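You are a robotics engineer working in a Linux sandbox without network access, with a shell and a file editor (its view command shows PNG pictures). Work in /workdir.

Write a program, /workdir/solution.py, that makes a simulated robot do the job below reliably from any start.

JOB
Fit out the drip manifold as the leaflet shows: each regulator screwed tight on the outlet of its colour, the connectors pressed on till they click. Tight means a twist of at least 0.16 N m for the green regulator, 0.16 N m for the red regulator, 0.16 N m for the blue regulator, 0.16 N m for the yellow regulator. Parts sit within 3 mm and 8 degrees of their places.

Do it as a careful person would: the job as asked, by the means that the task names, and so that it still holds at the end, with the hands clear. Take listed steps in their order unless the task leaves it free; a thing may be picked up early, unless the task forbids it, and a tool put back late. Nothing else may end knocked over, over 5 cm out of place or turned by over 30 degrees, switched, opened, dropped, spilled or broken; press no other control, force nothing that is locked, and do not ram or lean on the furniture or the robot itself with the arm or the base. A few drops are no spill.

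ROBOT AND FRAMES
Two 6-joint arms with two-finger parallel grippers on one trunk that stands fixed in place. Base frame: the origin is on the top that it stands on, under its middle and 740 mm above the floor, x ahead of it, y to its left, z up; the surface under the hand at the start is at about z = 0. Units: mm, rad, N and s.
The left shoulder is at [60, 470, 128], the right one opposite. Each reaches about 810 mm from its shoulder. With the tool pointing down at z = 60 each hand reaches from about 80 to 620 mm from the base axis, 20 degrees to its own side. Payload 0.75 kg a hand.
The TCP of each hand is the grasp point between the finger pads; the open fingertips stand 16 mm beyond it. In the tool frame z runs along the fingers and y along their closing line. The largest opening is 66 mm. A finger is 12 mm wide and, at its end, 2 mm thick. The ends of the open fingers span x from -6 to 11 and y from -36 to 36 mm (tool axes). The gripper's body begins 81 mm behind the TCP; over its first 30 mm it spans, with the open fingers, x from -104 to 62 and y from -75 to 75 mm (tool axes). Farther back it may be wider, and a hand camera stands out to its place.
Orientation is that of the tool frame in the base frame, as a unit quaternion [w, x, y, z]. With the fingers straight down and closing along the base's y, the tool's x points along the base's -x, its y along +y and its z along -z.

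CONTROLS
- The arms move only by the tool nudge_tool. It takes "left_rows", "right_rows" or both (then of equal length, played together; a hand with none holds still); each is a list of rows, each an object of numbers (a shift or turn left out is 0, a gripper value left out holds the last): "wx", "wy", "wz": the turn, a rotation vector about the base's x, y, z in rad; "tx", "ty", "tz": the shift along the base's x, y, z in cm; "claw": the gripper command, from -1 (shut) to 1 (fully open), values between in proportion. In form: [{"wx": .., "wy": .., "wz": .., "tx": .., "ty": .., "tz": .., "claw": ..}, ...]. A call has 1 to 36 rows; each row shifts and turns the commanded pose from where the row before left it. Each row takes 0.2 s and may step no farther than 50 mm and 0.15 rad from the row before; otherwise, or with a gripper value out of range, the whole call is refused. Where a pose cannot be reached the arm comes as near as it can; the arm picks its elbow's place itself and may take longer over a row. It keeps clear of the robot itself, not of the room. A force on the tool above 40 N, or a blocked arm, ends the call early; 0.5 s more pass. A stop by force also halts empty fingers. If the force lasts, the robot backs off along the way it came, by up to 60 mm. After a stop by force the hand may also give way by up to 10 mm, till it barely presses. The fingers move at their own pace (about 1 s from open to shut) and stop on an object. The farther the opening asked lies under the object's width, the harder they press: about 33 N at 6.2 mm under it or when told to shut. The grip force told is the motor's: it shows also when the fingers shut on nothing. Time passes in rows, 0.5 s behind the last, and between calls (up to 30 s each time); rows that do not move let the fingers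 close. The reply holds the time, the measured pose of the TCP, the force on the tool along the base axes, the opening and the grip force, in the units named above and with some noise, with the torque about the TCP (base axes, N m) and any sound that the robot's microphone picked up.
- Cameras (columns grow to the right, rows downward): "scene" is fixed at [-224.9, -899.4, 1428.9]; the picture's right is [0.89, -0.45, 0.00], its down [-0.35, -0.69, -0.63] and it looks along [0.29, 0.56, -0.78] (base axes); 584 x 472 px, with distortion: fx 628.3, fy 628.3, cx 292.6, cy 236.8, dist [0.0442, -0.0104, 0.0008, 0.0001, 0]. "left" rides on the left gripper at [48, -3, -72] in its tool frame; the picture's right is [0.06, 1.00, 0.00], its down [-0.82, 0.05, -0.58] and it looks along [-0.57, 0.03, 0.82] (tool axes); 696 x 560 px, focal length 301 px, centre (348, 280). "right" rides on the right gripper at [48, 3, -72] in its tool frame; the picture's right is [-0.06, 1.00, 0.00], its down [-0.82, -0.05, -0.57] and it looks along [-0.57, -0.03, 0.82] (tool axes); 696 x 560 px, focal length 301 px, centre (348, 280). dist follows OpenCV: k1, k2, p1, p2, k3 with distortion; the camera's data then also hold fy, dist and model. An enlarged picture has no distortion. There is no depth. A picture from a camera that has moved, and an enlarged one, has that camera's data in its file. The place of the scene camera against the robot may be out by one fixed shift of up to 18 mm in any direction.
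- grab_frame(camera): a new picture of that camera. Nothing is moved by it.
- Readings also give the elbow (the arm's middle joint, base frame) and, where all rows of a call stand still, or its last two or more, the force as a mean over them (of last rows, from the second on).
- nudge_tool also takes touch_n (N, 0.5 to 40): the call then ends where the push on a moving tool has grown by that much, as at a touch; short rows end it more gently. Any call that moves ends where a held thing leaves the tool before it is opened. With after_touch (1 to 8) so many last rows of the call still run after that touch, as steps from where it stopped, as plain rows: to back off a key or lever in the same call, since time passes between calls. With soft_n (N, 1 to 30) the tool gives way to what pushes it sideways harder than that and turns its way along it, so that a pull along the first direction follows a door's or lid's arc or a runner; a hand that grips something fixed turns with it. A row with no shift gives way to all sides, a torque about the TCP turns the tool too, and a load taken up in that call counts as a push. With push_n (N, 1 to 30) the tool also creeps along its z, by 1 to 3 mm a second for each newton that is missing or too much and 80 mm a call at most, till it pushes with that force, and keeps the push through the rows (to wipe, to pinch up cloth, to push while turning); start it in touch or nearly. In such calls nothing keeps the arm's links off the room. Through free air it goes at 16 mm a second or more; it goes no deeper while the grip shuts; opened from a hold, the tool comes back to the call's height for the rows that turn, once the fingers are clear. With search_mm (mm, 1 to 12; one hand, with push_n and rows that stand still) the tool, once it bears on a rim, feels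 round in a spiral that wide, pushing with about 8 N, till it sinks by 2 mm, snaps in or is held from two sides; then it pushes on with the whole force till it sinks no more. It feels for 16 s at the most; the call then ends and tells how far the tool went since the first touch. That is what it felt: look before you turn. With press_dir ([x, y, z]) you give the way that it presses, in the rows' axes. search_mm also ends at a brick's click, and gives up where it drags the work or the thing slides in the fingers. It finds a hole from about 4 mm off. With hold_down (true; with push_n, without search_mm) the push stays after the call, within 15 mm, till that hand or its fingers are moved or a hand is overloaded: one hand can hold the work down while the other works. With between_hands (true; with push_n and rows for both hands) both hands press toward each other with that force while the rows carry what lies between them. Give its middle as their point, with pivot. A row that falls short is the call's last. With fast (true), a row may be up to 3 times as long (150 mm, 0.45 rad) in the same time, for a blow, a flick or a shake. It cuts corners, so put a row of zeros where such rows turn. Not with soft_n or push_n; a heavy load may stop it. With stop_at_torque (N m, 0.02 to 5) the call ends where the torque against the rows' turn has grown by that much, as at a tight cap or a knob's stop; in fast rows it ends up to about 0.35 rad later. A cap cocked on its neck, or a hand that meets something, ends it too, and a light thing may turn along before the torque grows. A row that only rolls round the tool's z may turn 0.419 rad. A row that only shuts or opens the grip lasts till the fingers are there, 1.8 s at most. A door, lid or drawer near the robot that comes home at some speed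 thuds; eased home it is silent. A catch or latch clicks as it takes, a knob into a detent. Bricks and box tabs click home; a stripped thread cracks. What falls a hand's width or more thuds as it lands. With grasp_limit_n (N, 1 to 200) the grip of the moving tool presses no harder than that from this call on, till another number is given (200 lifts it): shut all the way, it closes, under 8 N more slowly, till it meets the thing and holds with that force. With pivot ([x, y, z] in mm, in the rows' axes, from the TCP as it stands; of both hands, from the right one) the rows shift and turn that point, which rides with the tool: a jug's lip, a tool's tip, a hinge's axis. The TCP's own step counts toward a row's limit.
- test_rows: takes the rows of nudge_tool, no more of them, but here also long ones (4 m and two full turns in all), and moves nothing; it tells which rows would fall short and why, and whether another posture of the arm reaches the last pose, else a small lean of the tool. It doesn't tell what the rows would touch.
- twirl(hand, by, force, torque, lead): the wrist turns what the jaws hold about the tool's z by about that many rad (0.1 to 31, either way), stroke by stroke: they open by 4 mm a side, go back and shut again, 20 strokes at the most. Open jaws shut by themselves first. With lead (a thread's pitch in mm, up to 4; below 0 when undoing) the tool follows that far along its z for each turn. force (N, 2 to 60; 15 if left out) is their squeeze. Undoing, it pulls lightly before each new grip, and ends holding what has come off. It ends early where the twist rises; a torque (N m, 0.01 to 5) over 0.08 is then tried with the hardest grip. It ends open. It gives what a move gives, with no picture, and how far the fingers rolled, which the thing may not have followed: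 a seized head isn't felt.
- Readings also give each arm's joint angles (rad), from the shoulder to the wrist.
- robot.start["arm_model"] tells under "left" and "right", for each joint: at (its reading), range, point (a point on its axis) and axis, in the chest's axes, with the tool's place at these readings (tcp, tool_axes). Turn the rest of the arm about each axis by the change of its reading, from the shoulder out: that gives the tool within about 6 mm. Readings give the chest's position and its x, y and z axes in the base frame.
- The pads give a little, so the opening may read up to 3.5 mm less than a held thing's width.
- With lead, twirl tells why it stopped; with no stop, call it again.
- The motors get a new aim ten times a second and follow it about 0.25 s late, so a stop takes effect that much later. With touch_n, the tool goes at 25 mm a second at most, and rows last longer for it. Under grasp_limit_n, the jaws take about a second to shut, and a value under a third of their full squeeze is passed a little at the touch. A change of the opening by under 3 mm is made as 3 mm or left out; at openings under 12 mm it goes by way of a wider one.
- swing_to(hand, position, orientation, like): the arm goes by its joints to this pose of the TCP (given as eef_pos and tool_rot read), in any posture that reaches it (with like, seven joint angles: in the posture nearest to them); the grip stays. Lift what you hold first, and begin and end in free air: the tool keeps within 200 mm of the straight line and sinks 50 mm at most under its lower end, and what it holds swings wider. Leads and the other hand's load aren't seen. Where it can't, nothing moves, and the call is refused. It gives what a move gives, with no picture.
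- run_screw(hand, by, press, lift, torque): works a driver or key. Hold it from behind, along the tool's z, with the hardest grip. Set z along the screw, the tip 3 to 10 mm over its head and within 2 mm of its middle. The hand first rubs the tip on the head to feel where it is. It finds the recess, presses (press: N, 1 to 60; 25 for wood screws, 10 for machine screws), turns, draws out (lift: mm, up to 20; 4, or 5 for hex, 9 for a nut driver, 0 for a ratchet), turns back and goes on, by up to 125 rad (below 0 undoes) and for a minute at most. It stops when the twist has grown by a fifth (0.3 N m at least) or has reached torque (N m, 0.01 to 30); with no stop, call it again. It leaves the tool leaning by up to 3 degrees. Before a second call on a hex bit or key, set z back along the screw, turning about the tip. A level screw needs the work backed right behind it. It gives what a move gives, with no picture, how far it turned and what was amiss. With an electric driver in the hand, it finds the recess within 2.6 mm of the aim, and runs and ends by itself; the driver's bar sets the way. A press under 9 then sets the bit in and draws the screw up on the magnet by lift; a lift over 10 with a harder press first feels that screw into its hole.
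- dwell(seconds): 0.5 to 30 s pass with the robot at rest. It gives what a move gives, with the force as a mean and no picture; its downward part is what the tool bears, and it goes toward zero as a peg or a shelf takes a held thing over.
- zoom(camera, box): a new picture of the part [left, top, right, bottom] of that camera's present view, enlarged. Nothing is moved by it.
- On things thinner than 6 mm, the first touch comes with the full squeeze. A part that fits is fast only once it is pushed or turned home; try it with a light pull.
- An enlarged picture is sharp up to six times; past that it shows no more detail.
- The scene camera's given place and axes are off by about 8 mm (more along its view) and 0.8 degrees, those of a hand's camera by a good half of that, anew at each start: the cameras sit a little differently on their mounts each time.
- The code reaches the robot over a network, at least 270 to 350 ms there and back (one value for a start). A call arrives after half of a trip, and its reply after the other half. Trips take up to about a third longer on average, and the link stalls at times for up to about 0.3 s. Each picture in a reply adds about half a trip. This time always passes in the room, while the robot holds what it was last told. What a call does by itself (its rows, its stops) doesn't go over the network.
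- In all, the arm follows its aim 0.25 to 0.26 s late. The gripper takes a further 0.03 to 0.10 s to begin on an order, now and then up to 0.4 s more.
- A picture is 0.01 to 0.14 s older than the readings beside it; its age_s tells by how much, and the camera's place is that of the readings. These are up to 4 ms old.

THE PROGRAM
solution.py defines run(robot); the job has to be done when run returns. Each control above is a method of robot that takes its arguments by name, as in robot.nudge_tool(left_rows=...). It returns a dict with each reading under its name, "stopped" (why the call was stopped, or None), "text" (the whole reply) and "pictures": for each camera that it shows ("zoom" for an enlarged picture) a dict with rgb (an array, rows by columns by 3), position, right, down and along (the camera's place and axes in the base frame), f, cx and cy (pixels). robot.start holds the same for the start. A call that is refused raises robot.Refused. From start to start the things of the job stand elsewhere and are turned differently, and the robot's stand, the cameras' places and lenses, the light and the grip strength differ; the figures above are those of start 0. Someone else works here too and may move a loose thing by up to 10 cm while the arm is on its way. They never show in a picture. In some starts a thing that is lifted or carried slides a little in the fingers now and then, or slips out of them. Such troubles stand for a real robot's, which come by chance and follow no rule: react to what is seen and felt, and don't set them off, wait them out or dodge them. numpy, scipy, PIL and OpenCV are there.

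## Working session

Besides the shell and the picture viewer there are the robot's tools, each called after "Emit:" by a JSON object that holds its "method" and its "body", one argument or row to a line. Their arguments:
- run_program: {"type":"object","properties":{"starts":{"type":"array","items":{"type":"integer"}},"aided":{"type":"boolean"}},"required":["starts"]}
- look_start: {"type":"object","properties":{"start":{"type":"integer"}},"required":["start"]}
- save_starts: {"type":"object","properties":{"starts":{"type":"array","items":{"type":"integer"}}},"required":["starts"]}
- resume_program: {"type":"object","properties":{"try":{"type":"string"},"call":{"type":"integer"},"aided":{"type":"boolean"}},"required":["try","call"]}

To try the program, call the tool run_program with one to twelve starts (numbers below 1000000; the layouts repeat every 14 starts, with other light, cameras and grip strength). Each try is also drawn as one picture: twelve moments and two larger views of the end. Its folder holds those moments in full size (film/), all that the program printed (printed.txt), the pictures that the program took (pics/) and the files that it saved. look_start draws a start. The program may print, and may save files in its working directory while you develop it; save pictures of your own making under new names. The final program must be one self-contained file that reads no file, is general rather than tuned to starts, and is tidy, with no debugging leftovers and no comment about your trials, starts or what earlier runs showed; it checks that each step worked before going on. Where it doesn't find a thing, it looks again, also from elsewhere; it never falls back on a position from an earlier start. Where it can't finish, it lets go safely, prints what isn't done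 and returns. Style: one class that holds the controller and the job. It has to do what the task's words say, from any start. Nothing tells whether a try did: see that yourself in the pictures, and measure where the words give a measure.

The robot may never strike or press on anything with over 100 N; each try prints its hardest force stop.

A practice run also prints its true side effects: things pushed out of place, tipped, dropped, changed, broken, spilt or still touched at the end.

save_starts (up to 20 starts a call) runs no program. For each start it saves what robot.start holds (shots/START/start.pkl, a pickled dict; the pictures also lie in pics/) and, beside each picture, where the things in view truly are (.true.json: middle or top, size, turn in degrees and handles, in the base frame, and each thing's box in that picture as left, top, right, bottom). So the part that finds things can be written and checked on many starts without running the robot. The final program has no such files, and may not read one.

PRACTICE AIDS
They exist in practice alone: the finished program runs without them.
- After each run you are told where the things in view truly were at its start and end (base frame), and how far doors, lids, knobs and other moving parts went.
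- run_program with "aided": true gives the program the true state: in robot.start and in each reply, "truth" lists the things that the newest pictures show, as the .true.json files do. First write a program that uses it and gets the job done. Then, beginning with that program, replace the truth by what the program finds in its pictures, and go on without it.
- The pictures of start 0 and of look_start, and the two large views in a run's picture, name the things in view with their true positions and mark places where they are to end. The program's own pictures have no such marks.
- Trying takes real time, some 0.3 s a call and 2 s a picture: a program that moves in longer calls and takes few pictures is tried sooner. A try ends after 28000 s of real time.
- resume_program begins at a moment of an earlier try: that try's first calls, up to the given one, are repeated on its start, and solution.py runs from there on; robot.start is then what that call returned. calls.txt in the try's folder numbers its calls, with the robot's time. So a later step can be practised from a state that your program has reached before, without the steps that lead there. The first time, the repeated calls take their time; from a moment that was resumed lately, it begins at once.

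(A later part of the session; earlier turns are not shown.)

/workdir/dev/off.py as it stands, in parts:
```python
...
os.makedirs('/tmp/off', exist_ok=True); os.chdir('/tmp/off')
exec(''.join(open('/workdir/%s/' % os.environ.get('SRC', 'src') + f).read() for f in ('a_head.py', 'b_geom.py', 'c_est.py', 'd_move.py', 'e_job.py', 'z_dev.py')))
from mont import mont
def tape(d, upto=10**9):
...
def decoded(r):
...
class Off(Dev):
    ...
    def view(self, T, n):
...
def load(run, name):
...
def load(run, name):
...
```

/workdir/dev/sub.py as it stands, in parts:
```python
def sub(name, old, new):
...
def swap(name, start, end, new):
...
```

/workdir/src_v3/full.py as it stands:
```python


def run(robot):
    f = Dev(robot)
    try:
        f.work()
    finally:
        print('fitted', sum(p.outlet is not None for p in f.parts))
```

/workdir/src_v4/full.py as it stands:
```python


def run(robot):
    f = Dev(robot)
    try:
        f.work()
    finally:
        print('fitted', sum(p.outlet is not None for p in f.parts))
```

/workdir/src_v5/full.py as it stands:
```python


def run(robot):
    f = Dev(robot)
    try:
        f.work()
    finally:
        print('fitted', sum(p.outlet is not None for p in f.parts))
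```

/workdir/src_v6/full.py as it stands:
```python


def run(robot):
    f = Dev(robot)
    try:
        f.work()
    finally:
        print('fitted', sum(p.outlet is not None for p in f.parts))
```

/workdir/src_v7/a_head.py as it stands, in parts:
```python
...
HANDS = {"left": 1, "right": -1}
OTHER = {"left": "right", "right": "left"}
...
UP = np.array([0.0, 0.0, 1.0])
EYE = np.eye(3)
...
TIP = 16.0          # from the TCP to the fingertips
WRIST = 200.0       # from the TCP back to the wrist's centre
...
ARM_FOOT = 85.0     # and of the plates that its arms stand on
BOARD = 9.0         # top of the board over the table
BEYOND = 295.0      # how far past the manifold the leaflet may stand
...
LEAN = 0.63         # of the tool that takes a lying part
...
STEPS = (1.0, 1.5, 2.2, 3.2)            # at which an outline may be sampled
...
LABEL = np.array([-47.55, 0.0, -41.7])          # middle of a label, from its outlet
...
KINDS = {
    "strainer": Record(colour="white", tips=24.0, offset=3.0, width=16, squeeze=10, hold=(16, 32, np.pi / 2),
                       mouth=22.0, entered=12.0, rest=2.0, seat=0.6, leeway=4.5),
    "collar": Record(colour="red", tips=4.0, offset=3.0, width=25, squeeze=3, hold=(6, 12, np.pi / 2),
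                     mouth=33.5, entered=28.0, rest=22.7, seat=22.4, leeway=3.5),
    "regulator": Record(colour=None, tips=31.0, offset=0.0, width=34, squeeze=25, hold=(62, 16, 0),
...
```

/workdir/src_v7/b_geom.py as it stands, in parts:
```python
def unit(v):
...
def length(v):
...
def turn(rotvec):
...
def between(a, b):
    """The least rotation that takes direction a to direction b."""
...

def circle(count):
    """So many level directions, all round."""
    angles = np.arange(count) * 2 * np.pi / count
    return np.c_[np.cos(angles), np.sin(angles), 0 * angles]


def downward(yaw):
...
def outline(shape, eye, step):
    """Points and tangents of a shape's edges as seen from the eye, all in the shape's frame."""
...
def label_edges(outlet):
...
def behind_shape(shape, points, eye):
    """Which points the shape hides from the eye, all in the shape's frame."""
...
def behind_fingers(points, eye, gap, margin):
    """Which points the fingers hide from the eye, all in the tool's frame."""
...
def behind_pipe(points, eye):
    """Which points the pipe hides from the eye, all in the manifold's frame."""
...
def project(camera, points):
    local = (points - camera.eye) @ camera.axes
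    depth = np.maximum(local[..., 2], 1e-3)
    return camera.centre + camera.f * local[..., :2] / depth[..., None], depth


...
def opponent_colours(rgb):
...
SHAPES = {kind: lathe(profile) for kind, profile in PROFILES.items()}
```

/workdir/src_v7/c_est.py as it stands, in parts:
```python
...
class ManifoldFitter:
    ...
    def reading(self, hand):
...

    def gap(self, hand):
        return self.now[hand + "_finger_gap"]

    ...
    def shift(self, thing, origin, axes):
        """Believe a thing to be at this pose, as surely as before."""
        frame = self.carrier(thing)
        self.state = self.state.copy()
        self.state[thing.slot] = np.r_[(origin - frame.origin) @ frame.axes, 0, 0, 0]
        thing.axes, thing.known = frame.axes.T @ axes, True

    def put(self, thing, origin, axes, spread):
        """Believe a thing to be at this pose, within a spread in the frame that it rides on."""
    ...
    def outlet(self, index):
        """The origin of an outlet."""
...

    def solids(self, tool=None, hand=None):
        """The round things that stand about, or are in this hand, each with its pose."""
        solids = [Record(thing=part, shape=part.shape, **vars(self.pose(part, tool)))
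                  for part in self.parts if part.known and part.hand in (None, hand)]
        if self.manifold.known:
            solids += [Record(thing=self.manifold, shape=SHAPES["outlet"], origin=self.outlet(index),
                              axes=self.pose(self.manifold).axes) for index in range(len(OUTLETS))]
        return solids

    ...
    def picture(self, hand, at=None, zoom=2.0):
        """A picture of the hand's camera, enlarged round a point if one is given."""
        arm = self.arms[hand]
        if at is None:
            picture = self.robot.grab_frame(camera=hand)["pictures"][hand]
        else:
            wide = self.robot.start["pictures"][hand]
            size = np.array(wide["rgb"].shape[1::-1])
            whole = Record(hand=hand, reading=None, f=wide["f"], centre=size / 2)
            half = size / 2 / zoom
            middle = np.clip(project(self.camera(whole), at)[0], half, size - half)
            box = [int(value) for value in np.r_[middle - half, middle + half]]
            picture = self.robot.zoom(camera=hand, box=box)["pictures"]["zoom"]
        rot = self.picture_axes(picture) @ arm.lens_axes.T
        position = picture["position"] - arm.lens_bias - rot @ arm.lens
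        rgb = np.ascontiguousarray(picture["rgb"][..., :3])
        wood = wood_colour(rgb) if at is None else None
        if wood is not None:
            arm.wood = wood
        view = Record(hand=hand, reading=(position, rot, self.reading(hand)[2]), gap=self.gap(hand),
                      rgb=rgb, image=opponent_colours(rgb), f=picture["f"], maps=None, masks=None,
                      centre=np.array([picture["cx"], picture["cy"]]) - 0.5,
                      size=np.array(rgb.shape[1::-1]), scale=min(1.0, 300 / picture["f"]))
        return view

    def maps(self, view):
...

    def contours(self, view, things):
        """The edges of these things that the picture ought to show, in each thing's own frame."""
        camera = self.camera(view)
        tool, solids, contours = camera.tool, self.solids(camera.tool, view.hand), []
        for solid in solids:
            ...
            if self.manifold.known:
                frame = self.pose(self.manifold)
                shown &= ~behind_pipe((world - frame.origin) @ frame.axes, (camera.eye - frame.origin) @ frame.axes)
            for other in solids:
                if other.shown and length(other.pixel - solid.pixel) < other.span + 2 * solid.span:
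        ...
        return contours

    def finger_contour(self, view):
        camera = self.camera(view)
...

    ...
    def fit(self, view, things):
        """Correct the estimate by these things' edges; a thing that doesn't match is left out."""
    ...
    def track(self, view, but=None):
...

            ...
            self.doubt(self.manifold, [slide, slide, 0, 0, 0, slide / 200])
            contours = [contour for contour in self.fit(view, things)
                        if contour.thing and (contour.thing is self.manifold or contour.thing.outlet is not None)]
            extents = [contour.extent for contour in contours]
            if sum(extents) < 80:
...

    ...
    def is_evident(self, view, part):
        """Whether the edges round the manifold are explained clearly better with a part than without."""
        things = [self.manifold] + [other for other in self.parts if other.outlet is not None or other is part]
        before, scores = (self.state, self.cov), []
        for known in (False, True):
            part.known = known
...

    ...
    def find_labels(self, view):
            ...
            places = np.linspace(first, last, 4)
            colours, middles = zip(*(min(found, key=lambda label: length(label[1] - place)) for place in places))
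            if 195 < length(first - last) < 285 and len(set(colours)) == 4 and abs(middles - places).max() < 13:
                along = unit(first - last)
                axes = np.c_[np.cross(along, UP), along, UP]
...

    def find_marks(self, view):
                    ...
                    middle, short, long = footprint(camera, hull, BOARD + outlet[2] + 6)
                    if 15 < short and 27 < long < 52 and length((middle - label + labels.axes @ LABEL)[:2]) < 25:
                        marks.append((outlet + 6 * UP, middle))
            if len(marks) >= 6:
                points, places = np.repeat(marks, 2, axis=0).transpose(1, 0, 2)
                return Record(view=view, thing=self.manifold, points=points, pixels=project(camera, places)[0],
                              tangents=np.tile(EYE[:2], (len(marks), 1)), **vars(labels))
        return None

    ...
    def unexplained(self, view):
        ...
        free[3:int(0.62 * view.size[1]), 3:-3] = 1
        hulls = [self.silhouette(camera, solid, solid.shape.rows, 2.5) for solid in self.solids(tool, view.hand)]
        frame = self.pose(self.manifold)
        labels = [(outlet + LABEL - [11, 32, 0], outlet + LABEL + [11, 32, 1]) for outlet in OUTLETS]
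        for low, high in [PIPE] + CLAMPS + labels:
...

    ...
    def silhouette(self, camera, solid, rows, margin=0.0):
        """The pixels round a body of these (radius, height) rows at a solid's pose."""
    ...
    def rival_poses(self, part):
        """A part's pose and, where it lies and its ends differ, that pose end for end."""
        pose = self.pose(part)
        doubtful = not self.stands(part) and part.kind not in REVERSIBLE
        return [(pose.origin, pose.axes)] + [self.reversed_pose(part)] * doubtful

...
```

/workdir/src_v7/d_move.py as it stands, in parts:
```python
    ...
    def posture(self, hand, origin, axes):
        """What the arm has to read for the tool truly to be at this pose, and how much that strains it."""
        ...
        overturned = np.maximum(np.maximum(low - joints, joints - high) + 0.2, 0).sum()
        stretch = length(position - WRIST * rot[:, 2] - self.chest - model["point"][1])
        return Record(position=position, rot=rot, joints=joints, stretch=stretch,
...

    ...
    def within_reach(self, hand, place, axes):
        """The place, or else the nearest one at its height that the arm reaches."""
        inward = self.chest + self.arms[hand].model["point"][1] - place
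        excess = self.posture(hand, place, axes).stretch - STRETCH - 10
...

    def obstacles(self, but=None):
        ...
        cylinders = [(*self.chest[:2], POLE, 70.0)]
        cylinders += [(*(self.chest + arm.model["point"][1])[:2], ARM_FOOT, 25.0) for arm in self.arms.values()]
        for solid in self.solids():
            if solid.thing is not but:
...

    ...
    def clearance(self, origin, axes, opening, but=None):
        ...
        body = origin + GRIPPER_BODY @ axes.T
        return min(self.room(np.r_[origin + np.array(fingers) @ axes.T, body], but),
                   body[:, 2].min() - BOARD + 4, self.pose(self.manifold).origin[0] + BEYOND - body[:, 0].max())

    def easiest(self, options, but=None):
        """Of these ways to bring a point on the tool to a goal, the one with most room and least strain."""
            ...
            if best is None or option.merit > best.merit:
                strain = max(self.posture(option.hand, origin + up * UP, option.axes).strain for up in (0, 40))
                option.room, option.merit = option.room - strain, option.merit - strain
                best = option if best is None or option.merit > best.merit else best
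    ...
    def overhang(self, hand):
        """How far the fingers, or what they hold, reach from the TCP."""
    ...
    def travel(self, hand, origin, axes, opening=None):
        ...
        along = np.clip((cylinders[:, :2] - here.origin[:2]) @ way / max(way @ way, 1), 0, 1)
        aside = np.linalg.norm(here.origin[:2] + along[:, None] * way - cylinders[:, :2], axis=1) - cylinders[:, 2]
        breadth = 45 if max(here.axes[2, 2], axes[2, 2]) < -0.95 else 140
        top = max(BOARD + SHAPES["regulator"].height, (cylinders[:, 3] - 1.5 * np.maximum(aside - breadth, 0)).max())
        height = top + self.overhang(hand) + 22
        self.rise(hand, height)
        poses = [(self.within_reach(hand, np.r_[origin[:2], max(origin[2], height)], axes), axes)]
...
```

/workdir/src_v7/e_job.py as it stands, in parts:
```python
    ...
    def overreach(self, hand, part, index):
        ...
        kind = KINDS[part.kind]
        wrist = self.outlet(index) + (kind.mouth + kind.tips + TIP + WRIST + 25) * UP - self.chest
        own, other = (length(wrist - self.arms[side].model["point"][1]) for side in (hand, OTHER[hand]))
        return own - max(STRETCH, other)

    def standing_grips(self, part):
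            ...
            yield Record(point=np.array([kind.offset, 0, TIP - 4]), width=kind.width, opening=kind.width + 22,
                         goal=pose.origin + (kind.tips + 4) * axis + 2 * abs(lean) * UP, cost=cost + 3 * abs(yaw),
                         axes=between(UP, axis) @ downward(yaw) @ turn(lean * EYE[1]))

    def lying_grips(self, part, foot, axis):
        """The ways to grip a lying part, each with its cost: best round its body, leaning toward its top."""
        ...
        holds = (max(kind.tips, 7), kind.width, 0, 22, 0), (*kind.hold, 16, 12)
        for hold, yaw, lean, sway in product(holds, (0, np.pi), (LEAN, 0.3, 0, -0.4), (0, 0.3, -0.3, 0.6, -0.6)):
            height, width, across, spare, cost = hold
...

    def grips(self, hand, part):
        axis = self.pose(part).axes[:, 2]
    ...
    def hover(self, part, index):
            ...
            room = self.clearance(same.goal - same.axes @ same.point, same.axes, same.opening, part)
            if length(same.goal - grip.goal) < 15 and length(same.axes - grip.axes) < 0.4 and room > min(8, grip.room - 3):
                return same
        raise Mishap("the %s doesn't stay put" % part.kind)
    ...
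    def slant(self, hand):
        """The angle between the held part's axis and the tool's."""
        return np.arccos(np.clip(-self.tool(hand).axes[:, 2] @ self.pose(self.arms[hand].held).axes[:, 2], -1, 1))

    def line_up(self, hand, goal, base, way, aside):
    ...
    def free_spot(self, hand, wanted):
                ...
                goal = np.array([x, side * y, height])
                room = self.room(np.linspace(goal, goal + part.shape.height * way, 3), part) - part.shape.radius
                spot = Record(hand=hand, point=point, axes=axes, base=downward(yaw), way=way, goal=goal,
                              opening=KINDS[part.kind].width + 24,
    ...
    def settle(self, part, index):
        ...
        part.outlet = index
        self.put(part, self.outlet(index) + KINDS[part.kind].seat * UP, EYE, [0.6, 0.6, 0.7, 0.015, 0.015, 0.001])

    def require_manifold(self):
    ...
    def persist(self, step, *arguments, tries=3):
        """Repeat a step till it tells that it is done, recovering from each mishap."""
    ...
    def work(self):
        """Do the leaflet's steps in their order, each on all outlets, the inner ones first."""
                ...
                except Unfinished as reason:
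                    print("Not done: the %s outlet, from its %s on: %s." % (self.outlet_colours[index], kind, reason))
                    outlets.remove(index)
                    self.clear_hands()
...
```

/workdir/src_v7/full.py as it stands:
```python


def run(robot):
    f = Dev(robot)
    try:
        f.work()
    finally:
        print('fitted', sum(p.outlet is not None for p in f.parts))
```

```bash
cd /workdir; cat > /tmp/e.py <<'E'
from sub import sub, swap
# contours: split the visibility test off
swap('c_est.py', '    def contours(self, view, things):', '    def finger_contour(self', '''    def visible(self, view, camera, points, solid, solids):
        """Which of these points on a solid are in the picture, and not hidden by anything."""
        tool = camera.tool
        shown = (abs(project(camera, points)[0] - view.size / 2) < view.size / 2 - 6).all(1)
        shown &= ~behind_fingers(local(tool, points), local(tool, camera.eye), view.gap,
                                 -0.5 if solid.thing.hand else 1.2)
        if self.manifold.known:
            frame = self.pose(self.manifold)
            shown &= ~behind_pipe(local(frame, points), local(frame, camera.eye))
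        for other in solids:
            if other.shown and length(other.pixel - solid.pixel) < other.span + 2 * solid.span:
                shown[shown] = ~behind_shape(other.shape, local(other, points[shown]),
                                             local(other, camera.eye))
        return shown

    def contours(self, view, things):
        """The edges of these things that the picture ought to show, in each thing's own frame."""
        camera = self.camera(view)
        tool, solids, contours = camera.tool, self.solids(camera.tool, view.hand), []
        for solid in solids:
            middle, depth = project(camera, solid.origin + solid.axes[:, 2] * solid.shape.height / 2)
            solid.pixel, solid.span = middle, camera.f * (0.6 * solid.shape.height + 20) / depth
            solid.shown = depth > 30 and (abs(middle - view.size / 2) < view.size / 2 + 2 * solid.span).all()
            solid.step = STEPS[abs(np.array(STEPS) - 2.5 * depth / camera.f).argmin()]
        for solid in solids:
            if not solid.shown or not any(solid.thing is thing for thing in things):
                continue
            pose = self.pose(solid.thing, tool)
            points, tangents = outline(solid.shape, local(solid, camera.eye), solid.step)
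            offset = local(pose, solid.origin)
            points = points + offset
            if solid.thing.hand and solid.thing.kind == "collar":
                across = tool.axes[:, 1] @ pose.axes
                squashed = np.clip(1 - view.gap / (2 * solid.shape.radius), 0, 0.3)
                points -= np.outer(points @ across, across) * squashed
            if solid.thing is self.manifold:
                points, tangents = map(np.concatenate, zip((points, tangents), label_edges(offset)))
            shown = self.visible(view, camera, pose.origin + points @ pose.axes.T, solid, solids)
            if shown.sum() >= 20:
                contours.append(Record(thing=solid.thing, points=points[shown], tangents=tangents[shown],
                                       shown=shown.mean(), extent=shown.sum() * solid.step))
        return contours

''')
sub('b_geom.py', 'def circle(count):', '''def local(frame, points):
    """Points of the room in a frame's own axes."""
    return (points - frame.origin) @ frame.axes


def circle(count):''')
sub('b_geom.py', '''    local = (points - camera.eye) @ camera.axes
    depth = np.maximum(local[..., 2], 1e-3)
    return camera.centre + camera.f * local[..., :2] / depth[..., None], depth
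''', '''    """The pixels of points, and their depths."""
    seen = (points - camera.eye) @ camera.axes
    depth = np.maximum(seen[..., 2], 1e-3)
    return camera.centre + camera.f * seen[..., :2] / depth[..., None], depth
''')
sub('c_est.py', 'np.r_[(origin - frame.origin) @ frame.axes, 0, 0, 0]', 'np.r_[local(frame, origin), 0, 0, 0]')
sub('c_est.py', '''        frame = self.pose(self.manifold)
        x, y, _ = (place - frame.origin) @ frame.axes
''', '''        x, y, _ = local(self.pose(self.manifold), place)
''')
sub('c_est.py', '''            contours = [contour for contour in self.fit(view, things)
                        if contour.thing and (contour.thing is self.manifold or contour.thing.outlet is not None)]
''', '''            contours = [contour for contour in self.fit(view, things)
                        if any(contour.thing is thing for thing in self.assembly())]
''')
sub('c_est.py', '''        things = [self.manifold] + [other for other in self.parts if other.outlet is not None or other is part]
        before, scores = (self.state, self.cov), []
''', '''        things, before, scores = self.assembly() + [part], (self.state, self.cov), []
''')
sub('c_est.py', '''    def solids(self''', '''    def assembly(self):
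        """The manifold, and the parts that have been fitted to it."""
        return [self.manifold] + [part for part in self.parts if part.outlet is not None]

    def solids(self''')
sub('c_est.py', '''            colours, middles = zip(*(min(found, key=lambda label: length(label[1] - place)) for place in places))
            if 195 < length(first - last) < 285 and len(set(colours)) == 4 and abs(middles - places).max() < 13:
''', '''            nearest = [min(found, key=lambda label: length(label[1] - place)) for place in places]
            colours, middles = zip(*nearest)
            in_line = 195 < length(first - last) < 285 and abs(middles - places).max() < 13
            if in_line and len(set(colours)) == 4:
''')
sub('c_est.py', '''                    if 15 < short and 27 < long < 52 and length((middle - label + labels.axes @ LABEL)[:2]) < 25:
''', '''                    off = length((middle - label + labels.axes @ LABEL)[:2])
                    if 15 < short and 27 < long < 52 and off < 25:
''')
sub('c_est.py', '''                return Record(view=view, thing=self.manifold, points=points, pixels=project(camera, places)[0],
                              tangents=np.tile(EYE[:2], (len(marks), 1)), **vars(labels))
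''', '''                return Record(view=view, thing=self.manifold, pixels=project(camera, places)[0],
                              points=points, tangents=np.tile(EYE[:2], (len(marks), 1)), **vars(labels))
''')
sub('c_est.py', '''        hulls = [self.silhouette(camera, solid, solid.shape.rows, 2.5) for solid in self.solids(tool, view.hand)]
''', '''        hulls = [self.silhouette(camera, solid, solid.shape.rows, 2.5)
                 for solid in self.solids(tool, view.hand)]
''')
sub('c_est.py', '''        view = Record(hand=hand, reading=(position, rot, self.reading(hand)[2]), gap=self.gap(hand),
                      rgb=rgb, image=opponent_colours(rgb), f=picture["f"], maps=None, masks=None,
                      centre=np.array([picture["cx"], picture["cy"]]) - 0.5,
                      size=np.array(rgb.shape[1::-1]), scale=min(1.0, 300 / picture["f"]))
        return view
''', '''        return Record(hand=hand, reading=(position, rot, self.reading(hand)[2]), gap=self.gap(hand),
                      rgb=rgb, image=opponent_colours(rgb), f=picture["f"], maps=None, masks=None,
                      centre=np.array([picture["cx"], picture["cy"]]) - 0.5,
                      size=np.array(rgb.shape[1::-1]), scale=min(1.0, 300 / picture["f"]))
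''')
sub('d_move.py', '''        cylinders += [(*(self.chest + arm.model["point"][1])[:2], ARM_FOOT, 25.0) for arm in self.arms.values()]
''', '''        cylinders += [(*self.shoulder(hand)[:2], ARM_FOOT, 25.0) for hand in HANDS]
''')
sub('c_est.py', '''    def gap(self, hand):''', '''    def shoulder(self, hand):
        return self.chest + self.arms[hand].model["point"][1]

    def gap(self, hand):''')
sub('d_move.py', 'length(position - WRIST * rot[:, 2] - self.chest - model["point"][1])', 'length(position - WRIST * rot[:, 2] - self.shoulder(hand))')
sub('d_move.py', 'inward = self.chest + self.arms[hand].model["point"][1] - place', 'inward = self.shoulder(hand) - place')
sub('e_job.py', '''        wrist = self.outlet(index) + (kind.mouth + kind.tips + TIP + WRIST + 25) * UP - self.chest
        own, other = (length(wrist - self.arms[side].model["point"][1]) for side in (hand, OTHER[hand]))
''', '''        wrist = self.outlet(index) + (kind.mouth + kind.tips + TIP + WRIST + 25) * UP
        own, other = (length(wrist - self.shoulder(side)) for side in (hand, OTHER[hand]))
''')
sub('d_move.py', '''        return min(self.room(np.r_[origin + np.array(fingers) @ axes.T, body], but),
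                   body[:, 2].min() - BOARD + 4, self.pose(self.manifold).origin[0] + BEYOND - body[:, 0].max())
''', '''        return min(self.room(np.r_[origin + np.array(fingers) @ axes.T, body], but),
                   body[:, 2].min() - BOARD + 4,
                   self.pose(self.manifold).origin[0] + BEYOND - body[:, 0].max())
''')
sub('d_move.py', '''                strain = max(self.posture(option.hand, origin + up * UP, option.axes).strain for up in (0, 40))
''', '''                strain = max(self.posture(option.hand, place, option.axes).strain
                             for place in (origin, origin + 40 * UP))
''')
sub('d_move.py', '''        aside = np.linalg.norm(here.origin[:2] + along[:, None] * way - cylinders[:, :2], axis=1) - cylinders[:, 2]
''', '''        nearest = here.origin[:2] + along[:, None] * way
        aside = np.linalg.norm(nearest - cylinders[:, :2], axis=1) - cylinders[:, 2]
''')
sub('d_move.py', '''        top = max(BOARD + SHAPES["regulator"].height, (cylinders[:, 3] - 1.5 * np.maximum(aside - breadth, 0)).max())
        height = top + self.overhang(hand) + 22
''', '''        top = (cylinders[:, 3] - 1.5 * np.maximum(aside - breadth, 0)).max()
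        height = max(top, BOARD + SHAPES["regulator"].height) + self.overhang(hand) + 22
''')
sub('e_job.py', '''                         goal=pose.origin + (kind.tips + 4) * axis + 2 * abs(lean) * UP, cost=cost + 3 * abs(yaw),
                         axes=between(UP, axis) @ downward(yaw) @ turn(lean * EYE[1]))
''', '''                         goal=pose.origin + (kind.tips + 4) * axis + 2 * abs(lean) * UP,
                         axes=between(UP, axis) @ downward(yaw) @ turn(lean * EYE[1]),
                         cost=cost + 3 * abs(yaw))
''')
swap('e_job.py', '''        for hold, yaw, lean, sway in product(holds''', '    def grips(self', '''        leans, sways = (LEAN, 0.3, 0, -0.4), (0, 0.3, -0.3, 0.6, -0.6)
        for (height, width, across, spare, cost), yaw, lean, sway in product(holds, (0, np.pi), leans, sways):
            dip = ((width + spare) / 2 + 2) * np.sin(abs(sway))
            depth = min(radius / 2, (radius - 2.5 - dip) / np.cos(sway))
            if lean != LEAN or yaw + across > 0:
                cost += 15 + 8 * abs(lean) + yaw / 3
            axes = downward(np.arctan2(axis[1], axis[0]) + across + yaw) @ turn(lean * EYE[1])
            if depth > 2:
                yield Record(point=np.array([3.0, 0, TIP - depth]), width=width, opening=width + spare,
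                             goal=foot + height * axis, cost=cost + 15 * abs(sway),
                             axes=turn(sway * unit(np.cross(UP, axes[:, 1]))) @ axes)

''')
sub('e_job.py', '''        pose = self.pose(part)
        top = pose.origin[2] + max(0, part.shape.height * pose.axes[2, 2]) + part.shape.radius * length(pose.axes[:2, 2])
''', '''        ends = self.middle(part, 0)[2], self.middle(part, 1)[2]
        top = max(ends) + part.shape.radius * length(self.pose(part).axes[:2, 2])
''')
sub('e_job.py', '''            if length(same.goal - grip.goal) < 15 and length(same.axes - grip.axes) < 0.4 and room > min(8, grip.room - 3):
''', '''            unchanged = length(same.goal - grip.goal) < 15 and length(same.axes - grip.axes) < 0.4
            if unchanged and room > min(8, grip.room - 3):
''')
sub('e_job.py', '''        return np.arccos(np.clip(-self.tool(hand).axes[:, 2] @ self.pose(self.arms[hand].held).axes[:, 2], -1, 1))
''', '''        axis = self.pose(self.arms[hand].held).axes[:, 2]
        return np.arccos(np.clip(-self.tool(hand).axes[:, 2] @ axis, -1, 1))
''')
sub('e_job.py', '''                room = self.room(np.linspace(goal, goal + part.shape.height * way, 3), part) - part.shape.radius
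''', '''                axis = np.linspace(goal, goal + part.shape.height * way, 3)
                room = self.room(axis, part) - part.shape.radius
''')
sub('e_job.py', '''        self.put(part, self.outlet(index) + KINDS[part.kind].seat * UP, EYE, [0.6, 0.6, 0.7, 0.015, 0.015, 0.001])
''', '''        seat = self.outlet(index) + KINDS[part.kind].seat * UP
        self.put(part, seat, EYE, [0.6, 0.6, 0.7, 0.015, 0.015, 0.001])
''')
sub('e_job.py', '''                    print("Not done: the %s outlet, from its %s on: %s." % (self.outlet_colours[index], kind, reason))
''', '''                    colour = self.outlet_colours[index]
                    print("Not done: the %s outlet, from its %s on: %s." % (colour, kind, reason))
''')
E
PYTHONPATH=dev python3 /tmp/e.py; grep -n '.\{111,\}' src/[a-e]_*.py
cat > src/final.py <<'E'


def run(robot):
    ManifoldFitter(robot).work()
E
cat > dev/build.sh <<'E'
#!/bin/bash
cd /workdir/src
if [ "$1" = final.py ]; then dev=""; else dev=z_dev.py; fi
{ cat a_head.py; printf '\n\n'; cat b_geom.py; printf '\n'; cat c_est.py d_move.py e_job.py $dev ${1:-exp.py}; } | cat -s | python3 -c '
import re, sys
s = sys.stdin.read()
s = re.sub(r"\n\n(def |class |SHAPES =)", r"\n\n\n\1", s)
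sys.stdout.write(s)' > /workdir/solution.py
python3 -m py_compile /workdir/solution.py && wc -l /workdir/solution.py
E
dev/build.sh final.py; python3 -m pyflakes solution.py 2>&1 | head; python3 -m pycodestyle --max-line-length=110 solution.py 2>&1 | head; sed -n 116,128p solution.py; grep -n -B4 -A6 "^SHAPES" solution.py; tail -8 solution.py
```

```text
1805 /workdir/solution.py
python3.13: No module named pyflakes
python3.13: No module named pycodestyle
# Viewpoints of the left hand (x, y, z, yaw), for a look at the manifold and at the hand's own side.
MANIFOLD_VIEWS = [(235, 130, 280, 0), (215, 190, 230, -0.45), (215, 50, 210, 0.25),
                  (170, 150, 300, 0), (330, 130, 280, 0), (300, 200, 280, -1.2), (420, 170, 240, 0)]
TABLE_VIEWS = [(250, 250, 230, 0), (350, 290, 220, 0.3)]
SEARCH_SPOTS = [(x, y) for x in (140, 260, 330, 410) for y in (110, -110, 330, -330)]


def unit(v):
    return v / np.maximum(np.linalg.norm(v, axis=-1, keepdims=True), 1e-12)


def length(v):
    return float(np.linalg.norm(v))
432-    middle, sides, _ = cv2.minAreaRect(cast(camera, hull, height)[:, :2].astype(np.float32))
433-    return np.r_[middle, height], min(sides), max(sides)
434-
435-
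436:SHAPES = {kind: lathe(profile) for kind, profile in PROFILES.items()}
437-
438-
439-class Unfinished(Exception):
440-    """A step could not be done."""
441-
442-
                    print("Not done: the %s outlet, from its %s on: %s." % (colour, kind, reason))
                    outlets.remove(index)
                    self.clear_hands()
        self.clear_hands()


def run(robot):
    ManifoldFitter(robot).work()
```

```bash
cd /workdir; cat > dev/t24.py <<'E'
"""Replay a run with the present code; every call must be the same."""
exec(open('/workdir/dev/off.py').read())
run = sys.argv[1]; T = tape(run); first = min(T)
def flat(x):
    if isinstance(x, dict): return [v for k in sorted(x) for v in flat(x[k])]
    if isinstance(x, (list, tuple)): return [v for y in x for v in flat(y)]
    return [] if isinstance(x, str) else [float(x)]
class Replay:
    class Refused(Exception): pass
    worst = 0
    def __init__(self): self.n = first; self.start = decoded(T[first][2])
    def __getattr__(self, name):
        def call(**kw):
            self.n += 1
            assert T[self.n][0] == name, (self.n, name, T[self.n][0])
            a, b = flat(kw), flat(T[self.n][1]); assert len(a) == len(b), self.n
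            if a: Replay.worst = max(Replay.worst, abs(np.array(a) - b).max())
            return decoded(T[self.n][2]) if name in ('zoom', 'grab_frame') else T[self.n][2]
        return call
r = Replay()
try:
    if first:
        g = load(sys.argv[2], sys.argv[3]); f = ManifoldFitter.__new__(ManifoldFitter); vars(f).update(vars(g))
        r.start = g.robot.start; f.robot = r; f.persist(f.fit_next, int(sys.argv[4]), tries=8)
    else:
        ManifoldFitter(r).work()
finally: print(run, r.n, max(T), Replay.worst)
E
python3 dev/t24.py 022_start33 016_start33 step_348 0 && dev/build.sh full.py
```

```text
022_start33 452 452 0.0025715954277758524
1972 /workdir/solution.py
```

Emit:
{"method": "run_program", "body": {
  "starts": [40,41,42,43,44,45,46,47,48,49]
}}

```text
start 40: the program ran to its end; ended at 1739 s after 964 calls; force stops 0; side effects: none; picture: runs/023_start40/film.png
truly, at the start (base frame, mm): gauze strainer middle [230.0, 215.0, 25.0], turned -90.0 degrees; sealing collar middle [230.0, -270.0, 15.0], turned -90.0 degrees; gauze strainer middle [300.0, 215.0, 25.0], turned -90.0 degrees; sealing collar middle [300.0, -270.0, 15.0], turned -90.0 degrees; gauze strainer middle [370.0, 215.0, 25.0], turned -90.0 degrees; sealing collar middle [370.0, -270.0, 15.0], turned -90.0 degrees; gauze strainer middle [440.0, 215.0, 25.0], turned -90.0 degrees; sealing collar middle [440.0, -270.0, 15.0], turned -90.0 degrees; green regulator middle [370.0, 290.0, 44.0], turned -90.0 degrees; red regulator middle [230.0, 290.0, 44.0], turned -90.0 degrees; blue regulator middle [440.0, 290.0, 44.0], turned -90.0 degrees; yellow regulator middle [300.0, 290.0, 44.0], turned -90.0 degrees; hose connector middle [230.0, -335.0, 38.0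], turned -90.0 degrees; hose connector middle [300.0, -335.0, 38.0], turned -90.0 degrees; hose connector middle [370.0, -335.0, 38.0], turned -90.0 degrees; hose connector middle [440.0, -335.0, 38.0], turned -90.0 degrees
truly, at the end (base frame, mm): green regulator middle [280.0, 93.0, 113.0], turned 74.0 degrees; red regulator middle [280.0, 13.0, 113.0], turned -169.0 degrees; blue regulator middle [281.0, -67.0, 113.0], turned 101.0 degrees; yellow regulator middle [282.0, -147.0, 113.0], turned 80.0 degrees; hose connector middle [281.0, -67.0, 157.0], turned -89.0 degrees; hose connector middle [280.0, 13.0, 157.0], turned -90.0 degrees; hose connector middle [280.0, 93.0, 157.0], turned -102.0 degrees; hose connector middle [282.0, -146.0, 157.0], turned -90.0 degrees; jar of marmalade middle [610.0, -500.0, 170.0], turned 170.0 degrees; drip manifold middle [273.0, -27.0, 50.0], turned -90.0 degrees; manifold board middle [340.0, 1.0, 5.0], turned -90.0 degrees
fitted 16

start 41: the program ran to its end; ended at 1655 s after 960 calls; force stops 0; side effects: none; picture: runs/023_start41/film.png
truly, at the start (base frame, mm): gauze strainer middle [230.0, 265.0, 25.0], turned -90.0 degrees; sealing collar middle [230.0, -220.0, 15.0], turned -90.0 degrees; gauze strainer middle [300.0, 265.0, 25.0], turned -90.0 degrees; sealing collar middle [300.0, -220.0, 15.0], turned -90.0 degrees; gauze strainer middle [370.0, 265.0, 25.0], turned -90.0 degrees; sealing collar middle [370.0, -220.0, 15.0], turned -90.0 degrees; gauze strainer middle [440.0, 265.0, 25.0], turned -90.0 degrees; sealing collar middle [440.0, -220.0, 15.0], turned -90.0 degrees; green regulator middle [370.0, 340.0, 44.0], turned -90.0 degrees; red regulator middle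 [230.0, 340.0, 44.0], turned -90.0 degrees; blue regulator middle [440.0, 340.0, 44.0], turned -90.0 degrees; yellow regulator middle [300.0, 340.0, 44.0], turned -90.0 degrees; hose connector middle [230.0, -285.0, 38.0], turned -90.0 degrees; hose connector middle [300.0, -285.0, 38.0], turned -90.0 degrees; hose connector middle [370.0, -285.0, 38.0], turned -90.0 degrees; hose connector middle [440.0, -285.0, 38.0], turned -90.0 degrees
truly, at the end (base frame, mm): green regulator middle [281.0, 138.0, 113.0], turned 80.0 degrees; red regulator middle [281.0, 58.0, 113.0], turned 95.0 degrees; blue regulator middle [281.0, -22.0, 113.0], turned 65.0 degrees; yellow regulator middle [281.0, -102.0, 113.0], turned 78.0 degrees; hose connector middle [281.0, 58.0, 157.0], turned -91.0 degrees; hose connector middle [281.0, -22.0, 157.0], turned -93.0 degrees; hose connector middle [281.0, -102.0, 157.0], turned -90.0 degrees; hose connector middle [281.0, 138.0, 157.0], turned -92.0 degrees; jar of marmalade middle [610.0, -450.0, 170.0], turned 170.0 degrees; drip manifold middle [273.0, 18.0, 50.0], turned -90.0 degrees; manifold board middle [340.0, 50.0, 5.0], turned -90.0 degrees
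fitted 16

start 42: the program ran to its end; ended at 1536 s after 906 calls; force stops 0; side effects: none; picture: runs/023_start42/film.png
truly, at the start (base frame, mm): gauze strainer middle [230.0, 265.0, 25.0], turned -90.0 degrees; sealing collar middle [230.0, -220.0, 15.0], turned -90.0 degrees; gauze strainer middle [300.0, 265.0, 25.0], turned -90.0 degrees; sealing collar middle [300.0, -220.0, 15.0], turned -90.0 degrees; gauze strainer middle [370.0, 265.0, 25.0], turned -90.0 degrees; sealing collar middle [370.0, -220.0, 15.0], turned -90.0 degrees; gauze strainer middle [440.0, 265.0, 25.0], turned -90.0 degrees; sealing collar middle [440.0, -220.0, 15.0], turned -90.0 degrees; green regulator middle [370.0, 340.0, 44.0], turned -90.0 degrees; red regulator middle [230.0, 340.0, 44.0], turned -90.0 degrees; blue regulator middle [440.0, 340.0, 44.0], turned -90.0 degrees; yellow regulator middle [300.0, 340.0, 44.0], turned -90.0 degrees; hose connector middle [230.0, -285.0, 38.0], turned -90.0 degrees; hose connector middle [300.0, -285.0, 38.0], turned -90.0 degrees; hose connector middle [370.0, -285.0, 38.0], turned -90.0 degrees; hose connector middle [440.0, -285.0, 38.0], turned -90.0 degrees
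truly, at the end (base frame, mm): green regulator middle [280.0, 141.0, 113.0], turned 79.0 degrees; red regulator middle [280.0, 61.0, 113.0], turned 103.0 degrees; blue regulator middle [280.0, -19.0, 113.0], turned 79.0 degrees; yellow regulator middle [280.0, -99.0, 113.0], turned 94.0 degrees; hose connector middle [280.0, 61.0, 157.0], turned -90.0 degrees; hose connector middle [280.0, -19.0, 157.0], turned -90.0 degrees; hose connector middle [280.0, -99.0, 157.0], turned -90.0 degrees; hose connector middle [280.0, 141.0, 157.0], turned -90.0 degrees; drip manifold middle [272.0, 21.0, 50.0], turned -90.0 degrees; manifold board middle [340.0, 50.0, 5.0], turned -90.0 degrees; jar of marmalade middle [610.0, -450.0, 170.0], turned 170.0 degrees
fitted 16

start 43: the program ran to its end; ended at 1646 s after 942 calls; force stops 0; side effects: none; picture: runs/023_start43/film.png
truly, at the start (base frame, mm): gauze strainer middle [230.0, 265.0, 25.0], turned -90.0 degrees; sealing collar middle [230.0, -220.0, 15.0], turned -90.0 degrees; gauze strainer middle [300.0, 265.0, 25.0], turned -90.0 degrees; sealing collar middle [300.0, -220.0, 15.0], turned -90.0 degrees; gauze strainer middle [370.0, 265.0, 25.0], turned -90.0 degrees; sealing collar middle [370.0, -220.0, 15.0], turned -90.0 degrees; gauze strainer middle [440.0, 265.0, 25.0], turned -90.0 degrees; sealing collar middle [440.0, -220.0, 15.0], turned -90.0 degrees; green regulator middle [370.0, 340.0, 44.0], turned -90.0 degrees; red regulator middle [230.0, 340.0, 44.0], turned -90.0 degrees; blue regulator middle [440.0, 340.0, 44.0], turned -90.0 degrees; yellow regulator middle [300.0, 340.0, 44.0], turned -90.0 degrees; hose connector middle [230.0, -285.0, 38.0], turned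 -90.0 degrees; hose connector middle [300.0, -285.0, 38.0], turned -90.0 degrees; hose connector middle [370.0, -285.0, 38.0], turned -90.0 degrees; hose connector middle [440.0, -285.0, 38.0], turned -90.0 degrees
truly, at the end (base frame, mm): green regulator middle [281.0, 141.0, 113.0], turned 80.0 degrees; red regulator middle [281.0, 61.0, 113.0], turned 80.0 degrees; blue regulator middle [281.0, -19.0, 113.0], turned 72.0 degrees; yellow regulator middle [281.0, -99.0, 113.0], turned 95.0 degrees; hose connector middle [281.0, 61.0, 157.0], turned -90.0 degrees; hose connector middle [281.0, -19.0, 157.0], turned -90.0 degrees; hose connector middle [281.0, -99.0, 157.0], turned -90.0 degrees; hose connector middle [281.0, 141.0, 157.0], turned -90.0 degrees; jar of marmalade middle [610.0, -450.0, 170.0], turned 170.0 degrees; drip manifold middle [273.0, 21.0, 50.0], turned -90.0 degrees; manifold board middle [340.0, 50.0, 5.0], turned -90.0 degrees
fitted 16

start 44: the program ran to its end; ended at 1658 s after 967 calls; force stops 0; side effects: none; picture: runs/023_start44/film.png
truly, at the start (base frame, mm): gauze strainer middle [230.0, 265.0, 25.0], turned -90.0 degrees; sealing collar middle [230.0, -220.0, 15.0], turned -90.0 degrees; gauze strainer middle [300.0, 265.0, 25.0], turned -90.0 degrees; sealing collar middle [300.0, -220.0, 15.0], turned -90.0 degrees; gauze strainer middle [370.0, 265.0, 25.0], turned -90.0 degrees; sealing collar middle [370.0, -220.0, 15.0], turned -90.0 degrees; sealing collar middle [440.0, -220.0, 15.0], turned -90.0 degrees; green regulator middle [370.0, 340.0, 44.0], turned -90.0 degrees; red regulator middle [230.0, 340.0, 44.0], turned -90.0 degrees; blue regulator middle [440.0, 340.0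, 44.0], turned -90.0 degrees; yellow regulator middle [300.0, 340.0, 44.0], turned -90.0 degrees; hose connector middle [230.0, -285.0, 38.0], turned -90.0 degrees; hose connector middle [300.0, -285.0, 38.0], turned -90.0 degrees; hose connector middle [370.0, -285.0, 38.0], turned -90.0 degrees; hose connector middle [440.0, -285.0, 38.0], turned -90.0 degrees; drip manifold middle [273.0, 20.0, 50.0], turned -90.0 degrees
truly, at the end (base frame, mm): green regulator middle [281.0, 140.0, 113.0], turned 80.0 degrees; red regulator middle [281.0, 60.0, 113.0], turned 79.0 degrees; blue regulator middle [281.0, -20.0, 113.0], turned 60.0 degrees; yellow regulator middle [281.0, -100.0, 113.0], turned 35.0 degrees; hose connector middle [281.0, 60.0, 157.0], turned -90.0 degrees; hose connector middle [281.0, -19.0, 157.0], turned -104.0 degrees; hose connector middle [281.0, -100.0, 157.0], turned -89.0 degrees; hose connector middle [281.0, 140.0, 157.0], turned -89.0 degrees; jar of marmalade middle [610.0, -450.0, 170.0], turned 170.0 degrees; drip manifold middle [273.0, 20.0, 50.0], turned -90.0 degrees; manifold board middle [340.0, 50.0, 5.0], turned -90.0 degrees
fitted 16

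start 45: the program ran to its end; ended at 1594 s after 929 calls; force stops 0; side effects: none; picture: runs/023_start45/film.png
truly, at the start (base frame, mm): gauze strainer middle [230.0, 265.0, 25.0], turned -90.0 degrees; sealing collar middle [230.0, -220.0, 15.0], turned -90.0 degrees; gauze strainer middle [300.0, 265.0, 25.0], turned -90.0 degrees; sealing collar middle [300.0, -220.0, 15.0], turned -90.0 degrees; gauze strainer middle [370.0, 265.0, 25.0], turned -90.0 degrees; sealing collar middle [370.0, -220.0, 15.0], turned -90.0 degrees; gauze strainer middle [440.0, 265.0, 25.0], turned -90.0 degrees; sealing collar middle [440.0, -220.0, 15.0], turned -90.0 degrees; green regulator middle [370.0, 340.0, 44.0], turned -90.0 degrees; red regulator middle [230.0, 340.0, 44.0], turned -90.0 degrees; yellow regulator middle [300.0, 340.0, 44.0], turned -90.0 degrees; hose connector middle [230.0, -285.0, 38.0], turned -90.0 degrees; hose connector middle [300.0, -285.0, 38.0], turned -90.0 degrees; hose connector middle [370.0, -285.0, 38.0], turned -90.0 degrees; hose connector middle [440.0, -285.0, 38.0], turned -90.0 degrees; drip manifold middle [273.0, 20.0, 50.0], turned -90.0 degrees
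truly, at the end (base frame, mm): green regulator middle [281.0, 142.0, 113.0], turned 80.0 degrees; red regulator middle [281.0, 62.0, 113.0], turned 82.0 degrees; blue regulator middle [281.0, -18.0, 113.0], turned 54.0 degrees; yellow regulator middle [282.0, -98.0, 113.0], turned 79.0 degrees; hose connector middle [281.0, 62.0, 157.0], turned -90.0 degrees; hose connector middle [282.0, -18.0, 157.0], turned -90.0 degrees; hose connector middle [282.0, -98.0, 157.0], turned -90.0 degrees; hose connector middle [281.0, 142.0, 157.0], turned -90.0 degrees; jar of marmalade middle [610.0, -450.0, 170.0], turned 170.0 degrees; drip manifold middle [274.0, 22.0, 50.0], turned -90.0 degrees; manifold board middle [340.0, 50.0, 5.0], turned -90.0 degrees
fitted 16

start 46: the program ran to its end; ended at 1652 s after 933 calls; force stops 0; side effects: none; picture: runs/023_start46/film.png
truly, at the start (base frame, mm): gauze strainer middle [230.0, 215.0, 25.0], turned -90.0 degrees; sealing collar middle [230.0, -270.0, 15.0], turned -90.0 degrees; gauze strainer middle [300.0, 215.0, 25.0], turned -90.0 degrees; sealing collar middle [300.0, -270.0, 15.0], turned -90.0 degrees; gauze strainer middle [370.0, 215.0, 25.0], turned -90.0 degrees; sealing collar middle [370.0, -270.0, 15.0], turned -90.0 degrees; gauze strainer middle [440.0, 215.0, 25.0], turned -90.0 degrees; sealing collar middle [440.0, -270.0, 15.0], turned -90.0 degrees; green regulator middle [370.0, 290.0, 44.0], turned -90.0 degrees; red regulator middle [230.0, 290.0, 44.0], turned -90.0 degrees; blue regulator middle [440.0, 290.0, 44.0], turned -90.0 degrees; yellow regulator middle [300.0, 290.0, 44.0], turned -90.0 degrees; hose connector middle [230.0, -335.0, 38.0], turned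 -90.0 degrees; hose connector middle [300.0, -335.0, 38.0], turned -90.0 degrees; hose connector middle [370.0, -335.0, 38.0], turned -90.0 degrees; hose connector middle [440.0, -335.0, 38.0], turned -90.0 degrees
truly, at the end (base frame, mm): green regulator middle [282.0, 91.0, 113.0], turned 80.0 degrees; red regulator middle [282.0, 11.0, 113.0], turned 94.0 degrees; blue regulator middle [282.0, -69.0, 113.0], turned 26.0 degrees; yellow regulator middle [282.0, -149.0, 113.0], turned 93.0 degrees; hose connector middle [282.0, -68.0, 157.0], turned -89.0 degrees; hose connector middle [282.0, 11.0, 157.0], turned -90.0 degrees; hose connector middle [282.0, 91.0, 157.0], turned -90.0 degrees; hose connector middle [282.0, -148.0, 157.0], turned -90.0 degrees; drip manifold middle [274.0, -29.0, 50.0], turned -90.0 degrees; jar of marmalade middle [610.0, -500.0, 170.0], turned 170.0 degrees
fitted 16

start 47: the program ran to its end; ended at 1640 s after 949 calls; force stops 0; side effects: none; picture: runs/023_start47/film.png
truly, at the start (base frame, mm): gauze strainer middle [230.0, 265.0, 25.0], turned -90.0 degrees; sealing collar middle [230.0, -220.0, 15.0], turned -90.0 degrees; gauze strainer middle [300.0, 265.0, 25.0], turned -90.0 degrees; sealing collar middle [300.0, -220.0, 15.0], turned -90.0 degrees; gauze strainer middle [370.0, 265.0, 25.0], turned -90.0 degrees; sealing collar middle [370.0, -220.0, 15.0], turned -90.0 degrees; gauze strainer middle [440.0, 265.0, 25.0], turned -90.0 degrees; sealing collar middle [440.0, -220.0, 15.0], turned -90.0 degrees; green regulator middle [370.0, 340.0, 44.0], turned -90.0 degrees; red regulator middle [230.0, 340.0, 44.0], turned -90.0 degrees; blue regulator middle [440.0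, 340.0, 44.0], turned -90.0 degrees; yellow regulator middle [300.0, 340.0, 44.0], turned -90.0 degrees; hose connector middle [230.0, -285.0, 38.0], turned -90.0 degrees; hose connector middle [300.0, -285.0, 38.0], turned -90.0 degrees; hose connector middle [370.0, -285.0, 38.0], turned -90.0 degrees; hose connector middle [440.0, -285.0, 38.0], turned -90.0 degrees
truly, at the end (base frame, mm): green regulator middle [280.0, 142.0, 113.0], turned 70.0 degrees; red regulator middle [280.0, 62.0, 113.0], turned 72.0 degrees; blue regulator middle [281.0, -18.0, 113.0], turned 79.0 degrees; yellow regulator middle [281.0, -98.0, 113.0], turned 58.0 degrees; hose connector middle [280.0, 62.0, 157.0], turned -91.0 degrees; hose connector middle [281.0, -18.0, 157.0], turned -90.0 degrees; hose connector middle [281.0, -98.0, 157.0], turned -91.0 degrees; hose connector middle [280.0, 142.0, 157.0], turned -90.0 degrees; jar of marmalade middle [610.0, -450.0, 170.0], turned 170.0 degrees; drip manifold middle [273.0, 22.0, 50.0], turned -90.0 degrees; manifold board middle [340.0, 50.0, 5.0], turned -90.0 degrees
fitted 16

start 48: the program ran to its end; ended at 1739 s after 1005 calls; force stops 0; side effects: none; picture: runs/023_start48/film.png
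truly, at the start (base frame, mm): gauze strainer middle [230.0, 265.0, 25.0], turned -90.0 degrees; sealing collar middle [230.0, -220.0, 15.0], turned -90.0 degrees; gauze strainer middle [300.0, 265.0, 25.0], turned -90.0 degrees; sealing collar middle [300.0, -220.0, 15.0], turned -90.0 degrees; gauze strainer middle [370.0, 265.0, 25.0], turned -90.0 degrees; sealing collar middle [370.0, -220.0, 15.0], turned -90.0 degrees; gauze strainer middle [440.0, 265.0, 25.0], turned -90.0 degrees; sealing collar middle [440.0, -220.0, 15.0], turned -90.0 degrees; green regulator middle [370.0, 340.0, 44.0], turned -90.0 degrees; red regulator middle [230.0, 340.0, 44.0], turned -90.0 degrees; blue regulator middle [440.0, 340.0, 44.0], turned -90.0 degrees; yellow regulator middle [300.0, 340.0, 44.0], turned -90.0 degrees; hose connector middle [230.0, -285.0, 38.0], turned -90.0 degrees; hose connector middle [300.0, -285.0, 38.0], turned -90.0 degrees; hose connector middle [370.0, -285.0, 38.0], turned -90.0 degrees; hose connector middle [440.0, -285.0, 38.0], turned -90.0 degrees
truly, at the end (base frame, mm): green regulator middle [281.0, 142.0, 113.0], turned 80.0 degrees; red regulator middle [281.0, 62.0, 113.0], turned 165.0 degrees; blue regulator middle [281.0, -18.0, 113.0], turned 36.0 degrees; yellow regulator middle [281.0, -98.0, 113.0], turned 33.0 degrees; hose connector middle [281.0, 62.0, 157.0], turned -90.0 degrees; hose connector middle [281.0, -18.0, 157.0], turned -90.0 degrees; hose connector middle [281.0, 142.0, 157.0], turned -80.0 degrees; jar of marmalade middle [610.0, -450.0, 170.0], turned 170.0 degrees; drip manifold middle [274.0, 22.0, 50.0], turned -90.0 degrees; manifold board middle [340.0, 51.0, 5.0], turned -90.0 degrees
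fitted 16

start 49: the program ran to its end; ended at 20 s after 15 calls; force stops 0; side effects: none; picture: runs/023_start49/film.png
truly, at the start (base frame, mm): gauze strainer middle [230.0, 215.0, 25.0], turned -90.0 degrees; sealing collar middle [230.0, -270.0, 15.0], turned -90.0 degrees; gauze strainer middle [300.0, 215.0, 25.0], turned -90.0 degrees; sealing collar middle [300.0, -270.0, 15.0], turned -90.0 degrees; gauze strainer middle [370.0, 215.0, 25.0], turned -90.0 degrees; sealing collar middle [370.0, -270.0, 15.0], turned -90.0 degrees; gauze strainer middle [440.0, 215.0, 25.0], turned -90.0 degrees; sealing collar middle [440.0, -270.0, 15.0], turned -90.0 degrees; green regulator middle [370.0, 290.0, 44.0], turned -90.0 degrees; red regulator middle [230.0, 290.0, 44.0], turned -90.0 degrees; blue regulator middle [440.0, 290.0, 44.0], turned -90.0 degrees; yellow regulator middle [300.0, 290.0, 44.0], turned -90.0 degrees; hose connector middle [230.0, -335.0, 38.0], turned -90.0 degrees; hose connector middle [300.0, -335.0, 38.0], turned -90.0 degrees; hose connector middle [370.0, -335.0, 38.0], turned -90.0 degrees; hose connector middle [440.0, -335.0, 38.0], turned -90.0 degrees
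truly, at the end (base frame, mm): gauze strainer middle [230.0, 215.0, 25.0], turned -90.0 degrees; sealing collar middle [230.0, -270.0, 15.0], turned -90.0 degrees; gauze strainer middle [300.0, 215.0, 25.0], turned -90.0 degrees; sealing collar middle [300.0, -270.0, 15.0], turned -90.0 degrees; gauze strainer middle [370.0, 215.0, 25.0], turned -90.0 degrees; sealing collar middle [370.0, -270.0, 15.0], turned -90.0 degrees; gauze strainer middle [440.0, 215.0, 25.0], turned -90.0 degrees; sealing collar middle [440.0, -270.0, 15.0], turned -90.0 degrees; green regulator middle [370.0, 290.0, 44.0], turned -90.0 degrees; red regulator middle [230.0, 290.0, 44.0], turned -90.0 degrees; blue regulator middle [440.0, 290.0, 44.0], turned -90.0 degrees; yellow regulator middle [300.0, 290.0, 44.0], turned -90.0 degrees; hose connector middle [230.0, -335.0, 38.0], turned -90.0 degrees; hose connector middle [300.0, -335.0, 38.0], turned -90.0 degrees; hose connector middle [370.0, -335.0, 38.0], turned -90.0 degrees; hose connector middle [440.0, -335.0, 38.0], turned -90.0 degrees
Nothing is done: the left hand's camera doesn't find the manifold.
fitted 0
```

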